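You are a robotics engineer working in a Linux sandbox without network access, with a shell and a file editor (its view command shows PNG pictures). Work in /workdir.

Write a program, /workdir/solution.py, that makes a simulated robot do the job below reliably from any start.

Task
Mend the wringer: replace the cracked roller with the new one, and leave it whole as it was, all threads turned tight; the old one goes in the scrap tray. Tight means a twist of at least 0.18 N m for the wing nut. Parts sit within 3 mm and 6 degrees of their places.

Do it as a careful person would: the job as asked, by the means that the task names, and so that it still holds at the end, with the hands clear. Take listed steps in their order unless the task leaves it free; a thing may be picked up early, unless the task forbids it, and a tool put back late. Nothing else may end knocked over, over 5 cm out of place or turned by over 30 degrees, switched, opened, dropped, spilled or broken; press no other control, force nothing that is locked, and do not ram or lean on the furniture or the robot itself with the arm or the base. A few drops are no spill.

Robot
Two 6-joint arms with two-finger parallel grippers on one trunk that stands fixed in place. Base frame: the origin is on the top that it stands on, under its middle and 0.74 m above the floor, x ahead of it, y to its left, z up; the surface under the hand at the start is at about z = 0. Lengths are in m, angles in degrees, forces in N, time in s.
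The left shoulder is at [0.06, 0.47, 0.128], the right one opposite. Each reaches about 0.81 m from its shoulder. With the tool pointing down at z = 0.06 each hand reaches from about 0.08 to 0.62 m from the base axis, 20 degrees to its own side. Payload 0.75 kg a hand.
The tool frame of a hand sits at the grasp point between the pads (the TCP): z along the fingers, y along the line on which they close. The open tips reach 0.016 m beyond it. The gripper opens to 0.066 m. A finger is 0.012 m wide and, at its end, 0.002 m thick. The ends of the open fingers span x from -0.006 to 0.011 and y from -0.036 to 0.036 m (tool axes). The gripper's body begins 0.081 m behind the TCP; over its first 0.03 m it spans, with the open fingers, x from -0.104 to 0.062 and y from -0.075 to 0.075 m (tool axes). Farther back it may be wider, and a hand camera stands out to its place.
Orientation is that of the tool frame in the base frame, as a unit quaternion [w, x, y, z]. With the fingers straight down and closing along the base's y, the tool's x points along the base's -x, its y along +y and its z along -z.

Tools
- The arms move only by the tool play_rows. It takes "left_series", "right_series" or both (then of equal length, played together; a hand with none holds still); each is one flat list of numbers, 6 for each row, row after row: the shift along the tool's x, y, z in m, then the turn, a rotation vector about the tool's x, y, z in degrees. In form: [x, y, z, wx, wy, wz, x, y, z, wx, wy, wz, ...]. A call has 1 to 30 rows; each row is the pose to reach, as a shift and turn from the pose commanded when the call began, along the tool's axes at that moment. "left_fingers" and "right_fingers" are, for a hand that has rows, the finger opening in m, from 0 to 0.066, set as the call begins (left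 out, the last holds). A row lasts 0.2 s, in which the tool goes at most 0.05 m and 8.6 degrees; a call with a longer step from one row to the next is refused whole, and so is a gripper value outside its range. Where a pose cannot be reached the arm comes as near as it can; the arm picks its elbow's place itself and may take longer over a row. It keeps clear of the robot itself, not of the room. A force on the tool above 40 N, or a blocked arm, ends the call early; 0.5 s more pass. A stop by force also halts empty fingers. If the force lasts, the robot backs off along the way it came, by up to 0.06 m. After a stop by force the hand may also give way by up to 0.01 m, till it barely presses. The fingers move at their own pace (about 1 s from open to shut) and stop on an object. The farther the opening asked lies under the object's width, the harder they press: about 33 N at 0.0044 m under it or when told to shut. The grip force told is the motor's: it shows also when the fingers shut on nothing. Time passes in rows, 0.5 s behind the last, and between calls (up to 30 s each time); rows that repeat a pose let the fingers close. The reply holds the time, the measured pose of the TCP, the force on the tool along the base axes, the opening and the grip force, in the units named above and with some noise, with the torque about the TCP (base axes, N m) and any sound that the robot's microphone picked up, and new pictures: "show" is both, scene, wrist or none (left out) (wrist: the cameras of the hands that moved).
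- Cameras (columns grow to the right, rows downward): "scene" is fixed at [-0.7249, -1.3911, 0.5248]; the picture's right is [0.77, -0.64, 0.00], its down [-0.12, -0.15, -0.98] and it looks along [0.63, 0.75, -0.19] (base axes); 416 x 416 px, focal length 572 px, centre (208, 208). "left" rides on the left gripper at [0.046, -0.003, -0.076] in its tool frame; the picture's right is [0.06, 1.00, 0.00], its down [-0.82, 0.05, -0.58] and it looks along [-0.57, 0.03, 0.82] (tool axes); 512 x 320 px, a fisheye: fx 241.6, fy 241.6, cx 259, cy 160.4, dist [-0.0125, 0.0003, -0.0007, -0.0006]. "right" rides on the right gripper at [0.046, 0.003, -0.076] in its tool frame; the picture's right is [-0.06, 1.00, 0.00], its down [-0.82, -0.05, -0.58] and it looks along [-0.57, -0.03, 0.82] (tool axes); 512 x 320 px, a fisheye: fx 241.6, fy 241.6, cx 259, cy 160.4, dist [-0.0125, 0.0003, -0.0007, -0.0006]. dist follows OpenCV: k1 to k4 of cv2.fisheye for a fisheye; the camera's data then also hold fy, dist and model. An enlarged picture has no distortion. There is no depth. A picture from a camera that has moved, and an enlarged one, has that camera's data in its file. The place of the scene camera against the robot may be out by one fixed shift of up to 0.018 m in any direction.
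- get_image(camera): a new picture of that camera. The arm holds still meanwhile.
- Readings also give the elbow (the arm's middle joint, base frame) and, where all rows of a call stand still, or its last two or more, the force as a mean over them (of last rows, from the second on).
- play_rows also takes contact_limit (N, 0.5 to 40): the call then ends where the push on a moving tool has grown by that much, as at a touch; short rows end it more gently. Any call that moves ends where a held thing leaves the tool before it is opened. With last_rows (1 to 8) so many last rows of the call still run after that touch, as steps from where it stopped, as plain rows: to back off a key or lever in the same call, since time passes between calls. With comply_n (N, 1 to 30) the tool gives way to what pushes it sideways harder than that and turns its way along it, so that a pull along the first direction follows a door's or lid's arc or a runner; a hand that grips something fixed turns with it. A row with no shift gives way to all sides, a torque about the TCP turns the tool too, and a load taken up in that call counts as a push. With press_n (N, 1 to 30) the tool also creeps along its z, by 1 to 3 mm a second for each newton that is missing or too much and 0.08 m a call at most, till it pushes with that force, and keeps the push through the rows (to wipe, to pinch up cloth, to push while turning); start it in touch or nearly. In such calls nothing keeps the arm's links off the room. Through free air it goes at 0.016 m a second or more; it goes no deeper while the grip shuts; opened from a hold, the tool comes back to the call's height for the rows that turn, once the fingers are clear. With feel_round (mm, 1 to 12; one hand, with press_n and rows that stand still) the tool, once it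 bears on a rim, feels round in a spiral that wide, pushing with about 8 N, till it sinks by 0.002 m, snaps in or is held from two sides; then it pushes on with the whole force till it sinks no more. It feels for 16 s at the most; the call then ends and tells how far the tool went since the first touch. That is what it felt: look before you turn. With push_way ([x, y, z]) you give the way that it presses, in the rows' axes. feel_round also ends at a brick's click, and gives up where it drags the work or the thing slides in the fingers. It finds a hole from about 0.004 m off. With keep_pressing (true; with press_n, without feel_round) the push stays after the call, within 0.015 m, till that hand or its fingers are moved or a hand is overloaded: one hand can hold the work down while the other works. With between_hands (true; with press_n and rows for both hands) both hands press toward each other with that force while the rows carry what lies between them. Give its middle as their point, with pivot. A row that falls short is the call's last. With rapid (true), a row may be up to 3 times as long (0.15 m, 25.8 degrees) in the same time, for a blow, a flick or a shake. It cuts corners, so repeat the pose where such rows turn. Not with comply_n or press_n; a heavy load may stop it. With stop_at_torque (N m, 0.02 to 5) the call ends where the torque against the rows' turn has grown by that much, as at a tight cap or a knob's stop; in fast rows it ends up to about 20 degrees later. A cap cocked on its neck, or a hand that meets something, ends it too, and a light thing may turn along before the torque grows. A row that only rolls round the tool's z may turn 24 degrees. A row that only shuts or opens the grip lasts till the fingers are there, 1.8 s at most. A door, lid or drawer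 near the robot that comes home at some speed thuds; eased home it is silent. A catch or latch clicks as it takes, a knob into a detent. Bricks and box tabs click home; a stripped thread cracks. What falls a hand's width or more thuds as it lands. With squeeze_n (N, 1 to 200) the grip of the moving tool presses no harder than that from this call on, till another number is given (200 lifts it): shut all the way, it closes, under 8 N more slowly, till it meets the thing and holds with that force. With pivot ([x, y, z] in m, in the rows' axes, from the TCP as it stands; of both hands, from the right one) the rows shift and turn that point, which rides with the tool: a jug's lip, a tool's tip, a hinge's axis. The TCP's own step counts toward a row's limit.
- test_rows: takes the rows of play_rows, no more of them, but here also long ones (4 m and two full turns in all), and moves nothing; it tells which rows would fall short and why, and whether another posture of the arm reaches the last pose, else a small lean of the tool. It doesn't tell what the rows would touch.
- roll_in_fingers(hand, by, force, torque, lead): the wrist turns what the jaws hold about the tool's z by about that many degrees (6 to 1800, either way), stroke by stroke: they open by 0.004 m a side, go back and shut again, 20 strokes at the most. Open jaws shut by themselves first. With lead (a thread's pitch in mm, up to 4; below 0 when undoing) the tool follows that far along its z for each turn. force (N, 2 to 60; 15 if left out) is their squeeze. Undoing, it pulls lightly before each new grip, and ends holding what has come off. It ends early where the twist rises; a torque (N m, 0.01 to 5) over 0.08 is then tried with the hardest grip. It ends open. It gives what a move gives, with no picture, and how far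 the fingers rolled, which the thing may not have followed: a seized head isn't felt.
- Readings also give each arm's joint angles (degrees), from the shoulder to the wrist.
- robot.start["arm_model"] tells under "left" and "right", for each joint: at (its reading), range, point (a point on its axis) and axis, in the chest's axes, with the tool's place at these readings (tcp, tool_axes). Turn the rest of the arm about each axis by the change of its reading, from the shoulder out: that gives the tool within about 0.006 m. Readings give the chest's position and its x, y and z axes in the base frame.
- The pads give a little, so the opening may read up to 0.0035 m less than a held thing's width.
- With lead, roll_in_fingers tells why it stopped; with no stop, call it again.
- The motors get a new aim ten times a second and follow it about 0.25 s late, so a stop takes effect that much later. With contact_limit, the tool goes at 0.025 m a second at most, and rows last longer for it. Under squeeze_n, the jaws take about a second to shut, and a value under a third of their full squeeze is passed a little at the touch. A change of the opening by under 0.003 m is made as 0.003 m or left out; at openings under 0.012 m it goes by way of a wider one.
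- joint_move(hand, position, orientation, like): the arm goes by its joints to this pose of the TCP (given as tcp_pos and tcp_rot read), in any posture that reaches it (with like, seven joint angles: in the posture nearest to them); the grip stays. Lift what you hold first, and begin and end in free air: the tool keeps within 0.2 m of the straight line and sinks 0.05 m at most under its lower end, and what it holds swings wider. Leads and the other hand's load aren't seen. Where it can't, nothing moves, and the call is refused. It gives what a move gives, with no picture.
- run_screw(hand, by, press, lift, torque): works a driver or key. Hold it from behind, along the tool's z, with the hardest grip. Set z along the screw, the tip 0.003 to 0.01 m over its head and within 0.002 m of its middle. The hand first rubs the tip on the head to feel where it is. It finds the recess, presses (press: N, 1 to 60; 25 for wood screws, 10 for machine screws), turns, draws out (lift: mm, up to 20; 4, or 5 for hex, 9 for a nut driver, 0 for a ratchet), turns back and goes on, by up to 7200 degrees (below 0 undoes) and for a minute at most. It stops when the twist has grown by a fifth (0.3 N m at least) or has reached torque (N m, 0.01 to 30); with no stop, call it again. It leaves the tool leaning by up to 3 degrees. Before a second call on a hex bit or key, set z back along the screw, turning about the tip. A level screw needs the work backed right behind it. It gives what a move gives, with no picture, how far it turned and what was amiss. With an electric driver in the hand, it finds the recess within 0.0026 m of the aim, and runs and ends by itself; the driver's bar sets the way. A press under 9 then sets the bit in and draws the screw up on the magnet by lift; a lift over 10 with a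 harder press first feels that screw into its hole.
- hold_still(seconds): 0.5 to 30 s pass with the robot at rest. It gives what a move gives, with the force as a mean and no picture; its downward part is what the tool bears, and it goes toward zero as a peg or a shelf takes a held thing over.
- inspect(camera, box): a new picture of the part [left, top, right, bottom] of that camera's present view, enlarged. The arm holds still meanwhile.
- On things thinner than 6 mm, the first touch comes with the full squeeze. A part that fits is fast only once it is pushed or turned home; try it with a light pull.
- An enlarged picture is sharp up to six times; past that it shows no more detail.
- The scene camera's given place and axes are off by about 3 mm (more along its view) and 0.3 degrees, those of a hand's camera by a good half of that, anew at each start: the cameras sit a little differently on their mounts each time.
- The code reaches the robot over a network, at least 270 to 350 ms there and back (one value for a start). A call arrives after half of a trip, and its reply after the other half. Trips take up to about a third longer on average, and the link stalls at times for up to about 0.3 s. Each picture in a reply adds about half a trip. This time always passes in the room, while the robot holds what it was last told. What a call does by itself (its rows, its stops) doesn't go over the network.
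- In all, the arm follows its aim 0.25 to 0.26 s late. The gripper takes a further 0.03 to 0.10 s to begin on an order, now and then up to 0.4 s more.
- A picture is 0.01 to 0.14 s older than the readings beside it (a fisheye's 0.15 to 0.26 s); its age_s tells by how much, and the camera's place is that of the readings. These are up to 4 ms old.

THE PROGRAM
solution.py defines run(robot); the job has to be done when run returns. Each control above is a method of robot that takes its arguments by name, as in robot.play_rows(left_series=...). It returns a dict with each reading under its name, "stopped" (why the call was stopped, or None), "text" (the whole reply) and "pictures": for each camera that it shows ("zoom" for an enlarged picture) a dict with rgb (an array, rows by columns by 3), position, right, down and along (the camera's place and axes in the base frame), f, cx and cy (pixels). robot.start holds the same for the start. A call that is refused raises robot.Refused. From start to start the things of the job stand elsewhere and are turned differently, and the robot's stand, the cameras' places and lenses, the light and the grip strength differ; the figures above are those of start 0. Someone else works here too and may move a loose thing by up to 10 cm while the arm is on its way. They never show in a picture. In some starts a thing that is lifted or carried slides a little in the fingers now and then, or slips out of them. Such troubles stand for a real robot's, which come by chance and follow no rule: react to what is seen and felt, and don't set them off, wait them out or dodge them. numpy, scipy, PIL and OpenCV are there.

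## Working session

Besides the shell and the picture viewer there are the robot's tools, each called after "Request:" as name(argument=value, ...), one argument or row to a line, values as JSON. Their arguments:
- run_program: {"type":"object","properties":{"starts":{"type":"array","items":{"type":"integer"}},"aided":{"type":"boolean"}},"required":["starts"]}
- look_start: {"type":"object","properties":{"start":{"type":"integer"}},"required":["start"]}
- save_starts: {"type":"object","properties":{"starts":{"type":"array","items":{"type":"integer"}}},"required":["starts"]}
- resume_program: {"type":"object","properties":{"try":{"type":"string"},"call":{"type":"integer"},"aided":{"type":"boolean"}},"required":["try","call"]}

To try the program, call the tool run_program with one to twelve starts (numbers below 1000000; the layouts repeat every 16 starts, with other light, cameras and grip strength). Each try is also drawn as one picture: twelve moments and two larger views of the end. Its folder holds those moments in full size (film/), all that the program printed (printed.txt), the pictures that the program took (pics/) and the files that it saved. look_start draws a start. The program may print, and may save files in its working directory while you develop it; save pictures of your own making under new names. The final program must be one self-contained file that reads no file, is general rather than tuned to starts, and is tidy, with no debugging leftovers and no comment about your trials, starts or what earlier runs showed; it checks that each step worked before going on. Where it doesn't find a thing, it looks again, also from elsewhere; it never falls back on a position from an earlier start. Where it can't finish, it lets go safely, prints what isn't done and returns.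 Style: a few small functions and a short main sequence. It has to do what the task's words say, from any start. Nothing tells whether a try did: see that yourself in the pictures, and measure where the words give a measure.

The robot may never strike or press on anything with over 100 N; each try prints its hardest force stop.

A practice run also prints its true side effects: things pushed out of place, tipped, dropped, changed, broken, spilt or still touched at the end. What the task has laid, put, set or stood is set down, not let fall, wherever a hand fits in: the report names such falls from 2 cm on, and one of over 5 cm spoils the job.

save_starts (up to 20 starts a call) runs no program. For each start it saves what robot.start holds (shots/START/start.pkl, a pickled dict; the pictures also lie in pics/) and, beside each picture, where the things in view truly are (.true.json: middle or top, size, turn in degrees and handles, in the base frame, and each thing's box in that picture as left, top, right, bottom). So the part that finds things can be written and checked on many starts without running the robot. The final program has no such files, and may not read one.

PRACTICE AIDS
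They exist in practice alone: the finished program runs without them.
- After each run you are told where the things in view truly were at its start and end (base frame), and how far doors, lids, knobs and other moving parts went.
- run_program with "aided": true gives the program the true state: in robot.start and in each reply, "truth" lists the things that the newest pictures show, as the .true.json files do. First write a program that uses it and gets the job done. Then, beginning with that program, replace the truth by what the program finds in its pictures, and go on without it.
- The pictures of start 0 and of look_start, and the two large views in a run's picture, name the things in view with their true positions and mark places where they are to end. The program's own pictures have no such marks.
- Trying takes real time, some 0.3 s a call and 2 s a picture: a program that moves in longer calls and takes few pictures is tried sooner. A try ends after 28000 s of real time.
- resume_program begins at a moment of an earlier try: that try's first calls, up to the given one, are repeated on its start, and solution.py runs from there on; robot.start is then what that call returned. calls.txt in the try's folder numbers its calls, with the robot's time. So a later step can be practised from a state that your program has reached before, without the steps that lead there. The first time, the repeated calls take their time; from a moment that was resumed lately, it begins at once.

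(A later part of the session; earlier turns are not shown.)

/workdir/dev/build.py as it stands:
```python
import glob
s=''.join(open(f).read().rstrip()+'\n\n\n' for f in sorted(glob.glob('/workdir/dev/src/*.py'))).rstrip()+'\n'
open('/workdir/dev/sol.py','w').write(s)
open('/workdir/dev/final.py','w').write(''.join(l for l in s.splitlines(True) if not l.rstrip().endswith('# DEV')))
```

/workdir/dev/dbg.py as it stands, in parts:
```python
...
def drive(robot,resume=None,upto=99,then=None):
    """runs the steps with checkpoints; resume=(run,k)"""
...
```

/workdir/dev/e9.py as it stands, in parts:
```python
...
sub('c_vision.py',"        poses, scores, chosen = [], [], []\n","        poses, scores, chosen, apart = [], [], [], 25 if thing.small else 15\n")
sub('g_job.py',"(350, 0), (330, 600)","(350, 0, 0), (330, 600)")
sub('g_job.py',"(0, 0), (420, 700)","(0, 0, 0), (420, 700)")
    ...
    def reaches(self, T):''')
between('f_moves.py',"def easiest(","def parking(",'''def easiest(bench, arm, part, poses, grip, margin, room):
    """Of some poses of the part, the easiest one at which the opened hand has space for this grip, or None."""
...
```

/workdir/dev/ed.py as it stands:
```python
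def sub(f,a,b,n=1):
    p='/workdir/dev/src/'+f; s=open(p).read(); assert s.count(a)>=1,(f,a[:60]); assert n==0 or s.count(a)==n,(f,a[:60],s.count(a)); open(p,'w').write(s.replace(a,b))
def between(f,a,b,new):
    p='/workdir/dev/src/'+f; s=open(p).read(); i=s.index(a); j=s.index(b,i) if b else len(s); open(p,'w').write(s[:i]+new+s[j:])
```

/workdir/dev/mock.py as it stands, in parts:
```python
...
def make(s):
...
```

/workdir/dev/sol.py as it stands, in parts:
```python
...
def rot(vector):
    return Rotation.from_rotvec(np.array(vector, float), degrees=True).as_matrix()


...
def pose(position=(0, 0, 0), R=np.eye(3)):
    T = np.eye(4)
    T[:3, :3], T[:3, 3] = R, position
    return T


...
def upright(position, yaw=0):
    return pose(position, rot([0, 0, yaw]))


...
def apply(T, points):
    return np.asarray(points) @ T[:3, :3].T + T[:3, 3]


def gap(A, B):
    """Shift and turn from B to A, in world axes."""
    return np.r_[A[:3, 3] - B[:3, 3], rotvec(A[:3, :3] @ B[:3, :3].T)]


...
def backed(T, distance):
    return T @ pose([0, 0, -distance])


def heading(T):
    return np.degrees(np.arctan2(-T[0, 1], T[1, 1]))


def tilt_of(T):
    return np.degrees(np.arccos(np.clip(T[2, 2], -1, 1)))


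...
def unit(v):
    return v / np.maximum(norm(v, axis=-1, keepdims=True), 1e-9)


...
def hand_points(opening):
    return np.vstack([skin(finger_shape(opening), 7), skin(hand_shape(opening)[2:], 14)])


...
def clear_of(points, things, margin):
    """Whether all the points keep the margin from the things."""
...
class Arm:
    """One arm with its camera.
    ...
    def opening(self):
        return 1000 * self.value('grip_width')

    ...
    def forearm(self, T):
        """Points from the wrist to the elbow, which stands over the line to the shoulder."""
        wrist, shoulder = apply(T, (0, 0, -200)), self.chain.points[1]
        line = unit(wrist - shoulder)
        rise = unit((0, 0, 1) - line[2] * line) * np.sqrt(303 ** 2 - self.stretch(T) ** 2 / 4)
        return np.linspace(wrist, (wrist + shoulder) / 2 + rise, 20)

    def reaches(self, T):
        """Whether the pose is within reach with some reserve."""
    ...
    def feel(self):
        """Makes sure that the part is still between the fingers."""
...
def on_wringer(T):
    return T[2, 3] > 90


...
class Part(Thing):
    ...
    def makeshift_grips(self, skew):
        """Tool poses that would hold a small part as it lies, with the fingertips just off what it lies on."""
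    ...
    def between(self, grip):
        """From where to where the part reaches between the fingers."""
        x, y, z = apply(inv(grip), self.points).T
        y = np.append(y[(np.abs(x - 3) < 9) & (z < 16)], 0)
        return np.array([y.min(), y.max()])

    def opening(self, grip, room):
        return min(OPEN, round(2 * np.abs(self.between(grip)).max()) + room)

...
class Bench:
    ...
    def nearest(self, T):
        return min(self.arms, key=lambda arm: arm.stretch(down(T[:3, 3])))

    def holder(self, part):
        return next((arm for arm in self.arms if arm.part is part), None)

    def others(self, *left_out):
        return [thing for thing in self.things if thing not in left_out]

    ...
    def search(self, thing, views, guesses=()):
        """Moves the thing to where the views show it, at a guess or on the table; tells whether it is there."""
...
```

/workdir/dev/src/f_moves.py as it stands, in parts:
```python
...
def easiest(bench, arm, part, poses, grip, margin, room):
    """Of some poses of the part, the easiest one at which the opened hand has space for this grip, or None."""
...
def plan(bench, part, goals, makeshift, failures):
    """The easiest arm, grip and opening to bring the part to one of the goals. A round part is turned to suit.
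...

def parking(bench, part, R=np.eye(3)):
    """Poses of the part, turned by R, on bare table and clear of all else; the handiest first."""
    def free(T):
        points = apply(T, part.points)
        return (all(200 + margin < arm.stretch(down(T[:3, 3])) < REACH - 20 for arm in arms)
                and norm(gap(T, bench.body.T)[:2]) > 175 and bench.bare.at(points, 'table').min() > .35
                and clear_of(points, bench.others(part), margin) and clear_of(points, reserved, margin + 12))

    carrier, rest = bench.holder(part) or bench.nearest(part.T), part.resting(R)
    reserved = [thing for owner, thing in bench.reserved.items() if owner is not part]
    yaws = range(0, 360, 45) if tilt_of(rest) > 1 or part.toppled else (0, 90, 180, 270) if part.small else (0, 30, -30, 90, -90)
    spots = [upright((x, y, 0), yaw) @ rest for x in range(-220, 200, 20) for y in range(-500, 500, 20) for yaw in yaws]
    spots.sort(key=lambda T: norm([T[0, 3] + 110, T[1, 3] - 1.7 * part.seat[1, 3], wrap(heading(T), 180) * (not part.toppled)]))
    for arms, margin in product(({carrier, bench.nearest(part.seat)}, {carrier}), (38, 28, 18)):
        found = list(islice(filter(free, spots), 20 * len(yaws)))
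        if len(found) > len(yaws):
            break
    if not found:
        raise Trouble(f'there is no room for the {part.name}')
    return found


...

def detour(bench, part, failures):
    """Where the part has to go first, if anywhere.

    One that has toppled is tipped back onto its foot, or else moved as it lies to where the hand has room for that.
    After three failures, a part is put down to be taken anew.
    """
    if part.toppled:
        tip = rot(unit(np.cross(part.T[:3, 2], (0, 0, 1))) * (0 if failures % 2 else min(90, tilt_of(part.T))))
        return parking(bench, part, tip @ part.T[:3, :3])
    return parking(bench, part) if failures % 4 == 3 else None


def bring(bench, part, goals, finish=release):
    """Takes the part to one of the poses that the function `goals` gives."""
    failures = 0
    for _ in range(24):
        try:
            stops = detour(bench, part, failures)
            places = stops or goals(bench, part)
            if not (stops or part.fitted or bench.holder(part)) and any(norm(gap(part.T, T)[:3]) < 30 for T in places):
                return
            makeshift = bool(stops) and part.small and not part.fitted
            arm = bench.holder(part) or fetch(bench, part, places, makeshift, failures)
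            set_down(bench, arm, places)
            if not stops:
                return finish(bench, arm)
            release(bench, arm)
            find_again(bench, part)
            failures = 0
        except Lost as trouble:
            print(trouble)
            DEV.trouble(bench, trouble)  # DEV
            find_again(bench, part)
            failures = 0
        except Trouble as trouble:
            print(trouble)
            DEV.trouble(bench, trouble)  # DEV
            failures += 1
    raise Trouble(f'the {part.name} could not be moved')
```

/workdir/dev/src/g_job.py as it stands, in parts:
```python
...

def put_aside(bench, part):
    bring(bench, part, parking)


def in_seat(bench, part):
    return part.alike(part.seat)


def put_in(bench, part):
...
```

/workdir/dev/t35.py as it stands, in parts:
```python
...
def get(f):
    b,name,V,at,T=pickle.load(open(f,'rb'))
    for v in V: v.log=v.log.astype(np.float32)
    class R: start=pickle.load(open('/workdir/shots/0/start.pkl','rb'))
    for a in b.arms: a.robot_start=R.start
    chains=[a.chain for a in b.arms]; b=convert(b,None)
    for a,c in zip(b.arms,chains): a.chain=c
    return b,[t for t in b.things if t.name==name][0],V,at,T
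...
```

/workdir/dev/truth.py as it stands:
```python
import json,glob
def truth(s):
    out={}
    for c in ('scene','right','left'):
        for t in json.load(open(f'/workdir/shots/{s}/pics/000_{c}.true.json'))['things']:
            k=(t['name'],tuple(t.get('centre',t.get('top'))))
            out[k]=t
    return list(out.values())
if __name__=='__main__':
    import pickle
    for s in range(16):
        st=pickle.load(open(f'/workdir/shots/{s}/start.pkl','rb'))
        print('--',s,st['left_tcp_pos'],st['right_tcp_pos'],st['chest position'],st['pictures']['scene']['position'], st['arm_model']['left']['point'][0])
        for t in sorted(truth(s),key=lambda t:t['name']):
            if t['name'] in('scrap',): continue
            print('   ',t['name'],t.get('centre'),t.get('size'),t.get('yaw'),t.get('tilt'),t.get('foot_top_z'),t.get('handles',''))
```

```bash
cd /workdir/dev; cat > t38.py <<'E'
from t35 import *
for f,skew in (('024_start30_149',45),('024_start24_153',0),('024_start47_152',0),('024_start44_314',0),('024_start19_150',0)):
    b,p,V,at,T=get('cases/'+f+'.pkl'); p.T=upright((*at[:2],0))
    with contextlib.redirect_stdout(io.StringIO()): ok=b.search(p,V,(p.T,*p.perches))
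    arm=b.nearest(p.T); print(f,p.T[:3,3].round(),p.T[:3,2].round(2),[(len(t.solids),t.T[:2,3].round().tolist(),round(heading(t.T))) for t in b.things if not on_wringer(t.T)])
    G=p.makeshift_grips(skew)
    for g in G[:28]:
        tool=p.T@g; hand=np.vstack([hand_points(p.opening(g,12)),hand_points(p.opening(g,0))]); P=apply(tool,hand)
        if skew==0 and tilt_of(tool)>140: continue
        print('  head %4.0f z-dir'%heading(tool),tool[:3,2].round(1),'w',p.between(g).round(),'low %.0f %.0f'%(P[:,2].min(),P[hand[:,2]<-40,2].min()),'reach',arm.reaches(tool),arm.reaches(backed(tool,45)),'fore',clear_of(arm.forearm(tool),b.others(p),35),'hits',[len(t.solids) for t in b.others(p) if not clear_of(P,[t],0)],[len(t.solids) for t in b.others(p) if not clear_of(P,[t],8)])
E
python3 t38.py
```

```text
024_start30_149 [-10. 201.  -0.] [-0.  0.  1.] [(3, [-308.0, 12.0], 0), (28, [0.0, 0.0], 0), (4, [-10.0, 201.0], -41), (2, [257.0, -8.0], -12), (5, [52.0, -332.0], -90), (3, [-61.0, 265.0], -85), (2, [-108.0, 174.0], -50)]
  head    4 z-dir [ 0.  0. -1.] w [-12.  12.] low 2 61 reach True True fore True hits [28, 3, 1, 2, 2] [28, 3, 1, 2, 2]
  head    4 z-dir [ 0.3  0.  -1. ] w [-14.  13.] low 2 56 reach True True fore True hits [28, 3, 1, 2] [28, 3, 1, 2, 2]
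  head    4 z-dir [-0.3 -0.  -1. ] w [-13.  14.] low 2 54 reach True True fore True hits [28, 3, 1, 2, 2] [28, 3, 1, 2, 2]
  head    4 z-dir [ 0.5  0.  -0.9] w [-17.  13.] low 2 44 reach True True fore True hits [28, 1, 2] [28, 3, 1, 3, 2]
  head    4 z-dir [-0.5 -0.  -0.9] w [-15.  17.] low 2 43 reach True True fore True hits [28, 2] [28, 3, 3, 2]
  head    4 z-dir [ 0.7  0.  -0.7] w [-18.  16.] low 2 20 reach True True fore True hits [28, 1, 2] [28, 1, 3, 2]
  head    4 z-dir [-0.7 -0.  -0.7] w [-13.  18.] low 2 12 reach True True fore True hits [28, 2] [28, 3, 2]
  head   94 z-dir [-0.  0. -1.] w [-12.  12.] low 2 61 reach True True fore True hits [28, 1, 2] [28, 3, 1, 2, 2]
  head   94 z-dir [-0.   0.3 -1. ] w [-13.  14.] low 2 56 reach True True fore False hits [28, 3, 1, 2, 2] [28, 3, 1, 2, 2]
  head   94 z-dir [ 0.  -0.3 -1. ] w [-14.  13.] low 2 54 reach True True fore True hits [28, 2] [28, 2]
  head   94 z-dir [-0.   0.5 -0.9] w [-15.  17.] low 2 44 reach True True fore False hits [28, 3, 1, 2, 2] [28, 3, 1, 2, 2]
  head   94 z-dir [ 0.  -0.5 -0.9] w [-17.  13.] low 2 43 reach True True fore True hits [2] [2]
  head   94 z-dir [-0.   0.7 -0.7] w [-13.  18.] low 2 20 reach True True fore False hits [28, 3, 1, 2, 2] [28, 3, 1, 2, 2]
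  head   94 z-dir [ 0.  -0.7 -0.7] w [-18.  16.] low 2 12 reach True True fore True hits [2] [3, 2]
  head -176 z-dir [-0. -0. -1.] w [-12.  12.] low 2 61 reach True True fore True hits [28, 3, 1, 2, 2] [28, 3, 1, 2, 2]
  head -176 z-dir [-0.3 -0.  -1. ] w [-14.  13.] low 2 56 reach True True fore True hits [28, 3, 1, 2, 2] [28, 3, 1, 2, 2]
  head -176 z-dir [ 0.3  0.  -1. ] w [-13.  14.] low 2 54 reach True True fore True hits [28, 3, 1, 2] [28, 3, 1, 2, 2]
  head -176 z-dir [-0.5 -0.  -0.9] w [-17.  15.] low 2 44 reach True True fore True hits [28, 3, 1, 2] [28, 3, 1, 2, 3, 2]
  head -176 z-dir [ 0.5  0.  -0.9] w [-13.  17.] low 2 43 reach True True fore True hits [28, 2] [28, 3, 2]
  head -176 z-dir [-0.7 -0.  -0.7] w [-18.  13.] low 2 20 reach True True fore True hits [28, 1, 2] [28, 1, 3, 2]
  head -176 z-dir [ 0.7  0.  -0.7] w [-16.  18.] low 2 12 reach True True fore True hits [28, 2] [28, 3, 2]
  head  -86 z-dir [ 0. -0. -1.] w [-12.  12.] low 2 61 reach True True fore True hits [28, 3, 1, 2, 2] [28, 3, 1, 2, 2]
  head  -86 z-dir [ 0.  -0.3 -1. ] w [-13.  14.] low 2 56 reach True True fore True hits [28, 3, 1, 2] [28, 3, 1, 2]
  head  -86 z-dir [-0.   0.3 -1. ] w [-14.  13.] low 2 54 reach True True fore False hits [28, 3, 1, 2, 2] [28, 3, 1, 2, 2]
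  head  -86 z-dir [ 0.  -0.5 -0.9] w [-13.  17.] low 2 44 reach True True fore True hits [28, 1, 2] [28, 1, 2]
  head  -86 z-dir [-0.   0.5 -0.9] w [-17.  15.] low 2 43 reach True True fore False hits [28, 3, 1, 2, 2] [28, 3, 1, 2, 2]
  head  -86 z-dir [ 0.  -0.7 -0.7] w [-16.  18.] low 2 20 reach True True fore True hits [2] [2]
  head  -86 z-dir [-0.   0.7 -0.7] w [-18.  13.] low 2 12 reach True True fore False hits [28, 3, 1, 2, 2] [28, 3, 1, 2, 2]
024_start24_153 [-10. 416.  12.] [ 0.84 -0.27 -0.47] [(3, [-311.0, 63.0], 0), (28, [0.0, 0.0], 0), (4, [-10.0, 416.0], -18), (2, [270.0, 13.0], -6), (5, [51.0, -331.0], -90), (3, [-46.0, 273.0], 85), (2, [-84.0, 246.0], -39)]
  head  -18 z-dir [ 0.7 -0.2 -0.7] w [-23.  23.] low 1 19 reach False False fore True hits [] []
  head  -18 z-dir [-0.7  0.2 -0.7] w [-23.  23.] low 0 10 reach True True fore True hits [] [2]
  head   72 z-dir [ 0.2  0.7 -0.7] w [-3. 15.] low 1 19 reach True True fore True hits [2] [2]
  head   72 z-dir [-0.2 -0.7 -0.7] w [-4. 15.] low 0 10 reach True True fore True hits [] []
  head  162 z-dir [-0.7  0.2 -0.7] w [-23.  23.] low 1 19 reach False False fore True hits [] [2]
  head  162 z-dir [ 0.7 -0.2 -0.7] w [-23.  23.] low 0 10 reach False False fore True hits [3] [3]
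  head -108 z-dir [-0.2 -0.7 -0.7] w [-15.   4.] low 1 19 reach True True fore True hits [] []
  head -108 z-dir [ 0.2  0.7 -0.7] w [-15.   3.] low 0 10 reach True True fore True hits [2] [3, 2]
024_start47_152 [-188.   93.   13.] [ 0.07  0.89 -0.46] [(3, [-257.0, -88.0], 0), (28, [0.0, 0.0], 0), (4, [-188.0, 93.0], 85), (2, [223.0, -8.0], -1), (5, [52.0, -332.0], -90), (3, [-61.0, 223.0], -88), (2, [-122.0, 194.0], -56)]
  head   85 z-dir [ 0.1  0.7 -0.7] w [-23.  23.] low 1 19 reach False False fore False hits [3] [3]
  head   85 z-dir [-0.1 -0.7 -0.7] w [-23.  23.] low 1 10 reach False False fore True hits [3, 3, 2] [3, 3, 2]
  head  175 z-dir [-0.7  0.1 -0.7] w [-3. 15.] low 1 19 reach True True fore False hits [28, 3, 1, 2] [28, 3, 1, 2]
  head  175 z-dir [ 0.7 -0.1 -0.7] w [-4. 15.] low 1 10 reach True False fore True hits [2] [2]
  head  -95 z-dir [-0.1 -0.7 -0.7] w [-23.  23.] low 1 19 reach False False fore True hits [3, 2] [3, 2]
  head  -95 z-dir [ 0.1  0.7 -0.7] w [-23.  23.] low 1 10 reach True True fore False hits [3] [3]
  head   -5 z-dir [ 0.7 -0.1 -0.7] w [-15.   4.] low 1 19 reach True False fore True hits [2] [2]
  head   -5 z-dir [-0.7  0.1 -0.7] w [-15.   3.] low 1 10 reach True True fore False hits [28, 3, 1, 2] [28, 3, 1, 2, 2]
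024_start44_314 [-200.  347.   12.] [-0.99  0.12  0.03] [(3, [-303.0, 64.0], 2), (28, [0.0, 0.0], 0), (4, [-80.0, 381.0], 0), (4, [-199.0, -181.0], 179), (3, [-200.0, 347.0], -7), (1, [-125.0, 1.0], 1), (2, [203.0, -11.0], 6), (5, [51.0, -332.0], -90), (3, [-51.0, 281.0], -80), (2, [-106.0, 284.0], 75)]
  head  173 z-dir [-0.7  0.1 -0.7] w [-11.  10.] low 3 22 reach True True fore True hits [2] [2]
  head  173 z-dir [ 0.7 -0.1 -0.7] w [-9.  9.] low 3 13 reach False False fore True hits [] [2]
  head  -97 z-dir [-0.1 -0.7 -0.7] w [-12.  40.] low 3 22 reach False False fore False hits [3] [3]
  head  -97 z-dir [ 0.1  0.7 -0.7] w [-12.  40.] low 3 13 reach True True fore True hits [3, 2] [3, 2]
  head   -7 z-dir [ 0.7 -0.1 -0.7] w [-9.  9.] low 3 22 reach False False fore True hits [] [2]
  head   -7 z-dir [-0.7  0.1 -0.7] w [-10.  11.] low 3 13 reach True True fore True hits [4, 2] [4, 3, 2]
  head   83 z-dir [ 0.1  0.7 -0.7] w [-40.  12.] low 3 22 reach False False fore True hits [2] [2]
  head   83 z-dir [-0.1 -0.7 -0.7] w [-40.  12.] low 3 13 reach False False fore False hits [3] [3]
024_start19_150 [-113.  260.   12.] [ 0.05 -0.89 -0.45] [(3, [-309.0, 109.0], 0), (28, [0.0, 0.0], 0), (4, [-113.0, 260.0], -87), (2, [275.0, 1.0], 2), (5, [52.0, -331.0], -90), (3, [-18.0, 328.0], -69), (2, [-51.0, 212.0], -67)]
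  head  -87 z-dir [ 0.  -0.7 -0.7] w [-23.  23.] low 1 19 reach True True fore True hits [3] [3]
  head  -87 z-dir [-0.   0.7 -0.7] w [-23.  23.] low 1 10 reach True True fore True hits [3, 2] [28, 3, 2]
  head    3 z-dir [ 0.7  0.  -0.7] w [-4. 15.] low 1 19 reach True True fore True hits [3] [3, 2]
  head    3 z-dir [-0.7 -0.  -0.7] w [-3. 15.] low 1 10 reach True True fore True hits [3, 2] [3, 2]
  head   93 z-dir [-0.   0.7 -0.7] w [-23.  23.] low 1 19 reach False False fore True hits [3, 2] [28, 3, 2]
  head   93 z-dir [ 0.  -0.7 -0.7] w [-23.  23.] low 1 10 reach True True fore True hits [3] [3]
  head -177 z-dir [-0.7 -0.  -0.7] w [-15.   3.] low 1 19 reach True True fore True hits [3, 2] [3, 2]
  head -177 z-dir [ 0.7  0.  -0.7] w [-15.   4.] low 1 10 reach True True fore True hits [3] [3, 2]
```

```bash
cd /workdir/dev; cat > e10.py <<'E'
from ed import *
sub('f_moves.py','''def parking(bench, part, R=np.eye(3)):
    """Poses of the part, turned by R, on bare table and clear of all else; the handiest first."""''','''def parking(bench, part, R=np.eye(3), suits=None):
    """Poses of the part, turned by R, on bare table and clear of all else; the handiest first."""''')
sub('f_moves.py',"clear_of(points, reserved, margin + 12))","clear_of(points, reserved, margin + 12)\n                and (suits is None or suits(T)))")
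sub('f_moves.py',"20 * len(yaws)))","(3 if suits else 20) * len(yaws)))")
between('f_moves.py',"def detour(","def bring(",'''def detour(bench, part, failures):
    """Where the part has to go first, if anywhere.

    One that has toppled is tipped back onto its foot, or else moved as it lies to where a hand has room for that.
    After three failures, a part is put down to be taken anew.
    """
    def tippable(T):
        return any(easiest(bench, arm, part, [T], grip, 10, 26) is not None for arm, grip in product(bench.arms, grips))

    if not part.toppled:
        return parking(bench, part) if failures % 4 == 3 else None
    tipped = pose(R=rot(unit(np.cross(part.T[:3, 2], (0, 0, 1))) * min(90, tilt_of(part.T)))) @ part.T
    grips = [grip for grip in part.makeshift_grips(0) if tilt_of(tipped @ grip) > 133]
    return parking(bench, part, part.T[:3, :3], tippable) if failures % 2 else parking(bench, part, tipped[:3, :3])


''')
sub('g_job.py','''def put_aside(bench, part):
    bring(bench, part, parking)
''','''def put_aside(bench, part):
    """Parks the part. One that has fallen where no hand gets at it may lie there till there is more room."""
    try:
        bring(bench, part, parking)
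    except Trouble:
        if bench.holder(part) or on_wringer(part.T):
            raise
''')
E
python3 e10.py; python3 build.py
cat > t39.py <<'E'
"""mock: topple small parts at random places and count the handlings to right them"""
from mock import *
import random
for s in map(int,sys.argv[1:]):
    b=make(s); rng=random.Random(s); f=io.StringIO(); res=[]
    with contextlib.redirect_stdout(f):
        for p in (*b.nuts,b.bar,*b.bearings): p.T=parking(b,p)[0]
        for p in (*b.nuts,*b.bearings):
            home=p.T
            while True:
                p.T=upright((rng.uniform(-200,120),np.sign(p.seat[1,3])*rng.uniform(60,400),0),rng.uniform(0,360))@rng.choice(p.rests[1:5])
                if clear_of(apply(p.T,p.points),b.others(p),3): break
            at=p.T[:2,3].round().tolist(); seq=''; fail=0; t=time.time()
            for _ in range(10):
                try:
                    st=detour(b,p,fail); arm,g,o=plan(b,p,st,True,fail)
                    p.T=next(T for T in (easiest(b,arm,p,st,g,m,26) for m in (10,6,3,-2)) if T is not None); seq+='T' if fail%2==0 else 'R'; fail=0
                    if not p.toppled: break
                except Trouble as e: fail+=1; seq+='-'
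            res.append(f'{p.name.split()[-1]} {at} {seq} {time.time()-t:.0f}s'); p.T=home
    print(s,' | '.join(res),flush=True)
E
(python3 t39.py 0 1 2 3 4 5 6 7 > /tmp/a.txt 2>&1 &); python3 t39.py 8 9 10 11 12 13 14 15; sleep 20; cat /tmp/a.txt
```

```text
8 nut [-133.0, 381.0] T 2s | nut [-83.0, -69.0] -RT 6s | bearing [-168.0, 54.0] -RT 6s | bearing [19.0, -237.0] -RT 3s
9 nut [-135.0, 378.0] -RT 5s | nut [73.0, -71.0] -RT 5s | bearing [-183.0, 372.0] T 2s | bearing [61.0, -250.0] -RT 6s
10 nut [-24.0, 202.0] ---------- 15s | nut [-53.0, -219.0] -RT 4s | bearing [-206.0, 337.0] -RT 6s | bearing [-170.0, -234.0] -RT 8s
11 nut [-45.0, 245.0] -RT 5s | nut [-161.0, -238.0] -RT 8s | bearing [-34.0, 202.0] -RT 6s | bearing [-9.0, -252.0] -RT 12s
12 nut [-89.0, 400.0] -RT 7s | nut [-13.0, -227.0] -RT 5s | bearing [34.0, 236.0] -RT 5s | bearing [-76.0, -159.0] -RT 7s
13 nut [-187.0, 110.0] -RT 7s | nut [21.0, -257.0] -RT 5s | bearing [-138.0, 151.0] -RT 6s | bearing [-74.0, -64.0] -RT 7s
14 nut [-111.0, 346.0] -RT 6s | nut [-154.0, -171.0] T 2s | bearing [103.0, 112.0] -RT 5s | bearing [51.0, -202.0] -RT 4s
15 nut [100.0, 144.0] -RT 6s | nut [76.0, -199.0] -RT 5s | bearing [103.0, 287.0] T 2s | bearing [30.0, -241.0] -RT 6s
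0 nut [99.0, 231.0] -RT 6s | nut [116.0, -187.0] -RT 5s | bearing [109.0, 216.0] -RT 6s | bearing [92.0, -203.0] -RT 7s
1 nut [-158.0, 359.0] -RT 5s | nut [-173.0, -317.0] -RT 4s | bearing [63.0, 66.0] -RT 4s | bearing [106.0, -164.0] T 1s
2 nut [98.0, 379.0] -RT 5s | nut [-88.0, -107.0] -RT 4s | bearing [-136.0, 91.0] -RT 5s | bearing [141.0, -225.0] -RT 3s
3 nut [-179.0, 337.0] -RT 6s | nut [-187.0, -209.0] -RT 5s | bearing [97.0, 153.0] -RT 6s | bearing [-168.0, -55.0] T 3s
4 nut [109.0, 77.0] -RT 6s | nut [-176.0, -273.0] -RT 8s | bearing [-190.0, 184.0] -RT 7s | bearing [94.0, -246.0] -RT 6s
5 nut [-142.0, 339.0] T 1s | nut [-154.0, -66.0] -RT 6s | bearing [61.0, 409.0] -RT 7s | bearing [51.0, -200.0] -RT 6s
6 nut [-142.0, 259.0] -RT 5s | nut [-166.0, -278.0] -RT 5s | bearing [-124.0, 138.0] T 2s | bearing [-86.0, -214.0] -RT 6s
7 nut [-192.0, 132.0] -RT 6s | nut [-88.0, -249.0] -RT 5s | bearing [24.0, 234.0] -RT 5s | bearing [132.0, -77.0] -RT 8s
```

```bash
cd /workdir/dev; cat > drops.py <<'E'
"""dev: lets parts fall at random places of their carries"""
from dbg import *
import random
class S: left=None; done={}; rng=None; p=.6; only=None; late=False; times=1; gone=0
play0,load0=Arm.play,Arm.load
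def load(self,part):
    load0(self,part); S.left=None; S.gone=0
    key=part and (part.name,S.step())
    if part and S.done.get(key,0)<S.times:
        S.done[key]=S.done.get(key,0)+1
        if S.rng.random()<S.p and (S.only is None or any(w in part.name for w in S.only)):
            u=S.rng.random(); S.late=u>.6; S.left=S.rng.uniform(0,45) if S.late else S.rng.uniform(5,70) if u<.35 else S.rng.uniform(70,300)
def play(self,commands,opening=None,**o):
    if self.part and S.left is not None and not o:
        d=np.array([norm(gap(B,A)[:3]) for A,B in zip([self.command,*commands],commands)]); c=np.cumsum(d)
        hit=np.flatnonzero((c[-1]-c<S.left+1)&(c[-1]>120) if S.late else S.gone+c>S.left); S.gone+=c[-1]
        if len(hit):
            k=min(hit[0],max(0,len(commands)-3)); S.left=None; part=self.part
            if k: play0(self,commands[:k])
            self.part=None; print(f'DROP {part.name} at',part.T[:3,3].round(),'call',self.robot.n)
            play0(self,commands[k:k+3],min(66,self.opening+9)); self.part=part; part.T=self.tool@self.hold
            self.part=None; play0(self,[self.command],0); self.part=part
            self.feel(); return False
    return play0(self,commands,opening,**o)
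Arm.play,Arm.load=play,load
def install(robot,salt=0,p=.6,only=None,times=1):
    S.rng=random.Random(str(robot.start['left_tcp_pos'])+str(salt)); S.p=p; S.only=only; S.times=times; S.step=lambda: len(glob.glob('ck_*.pkl'))
E
cat > ../solution.py <<'E'
import sys; sys.path.insert(0,'/workdir/dev')
from dbg import *
import drops
def run(robot):
    drops.install(robot,1,1,['nut','bearing'])
    drive(robot,upto=6)
E
cp sol.py old/sol25.py
```

```text
(no output)
```

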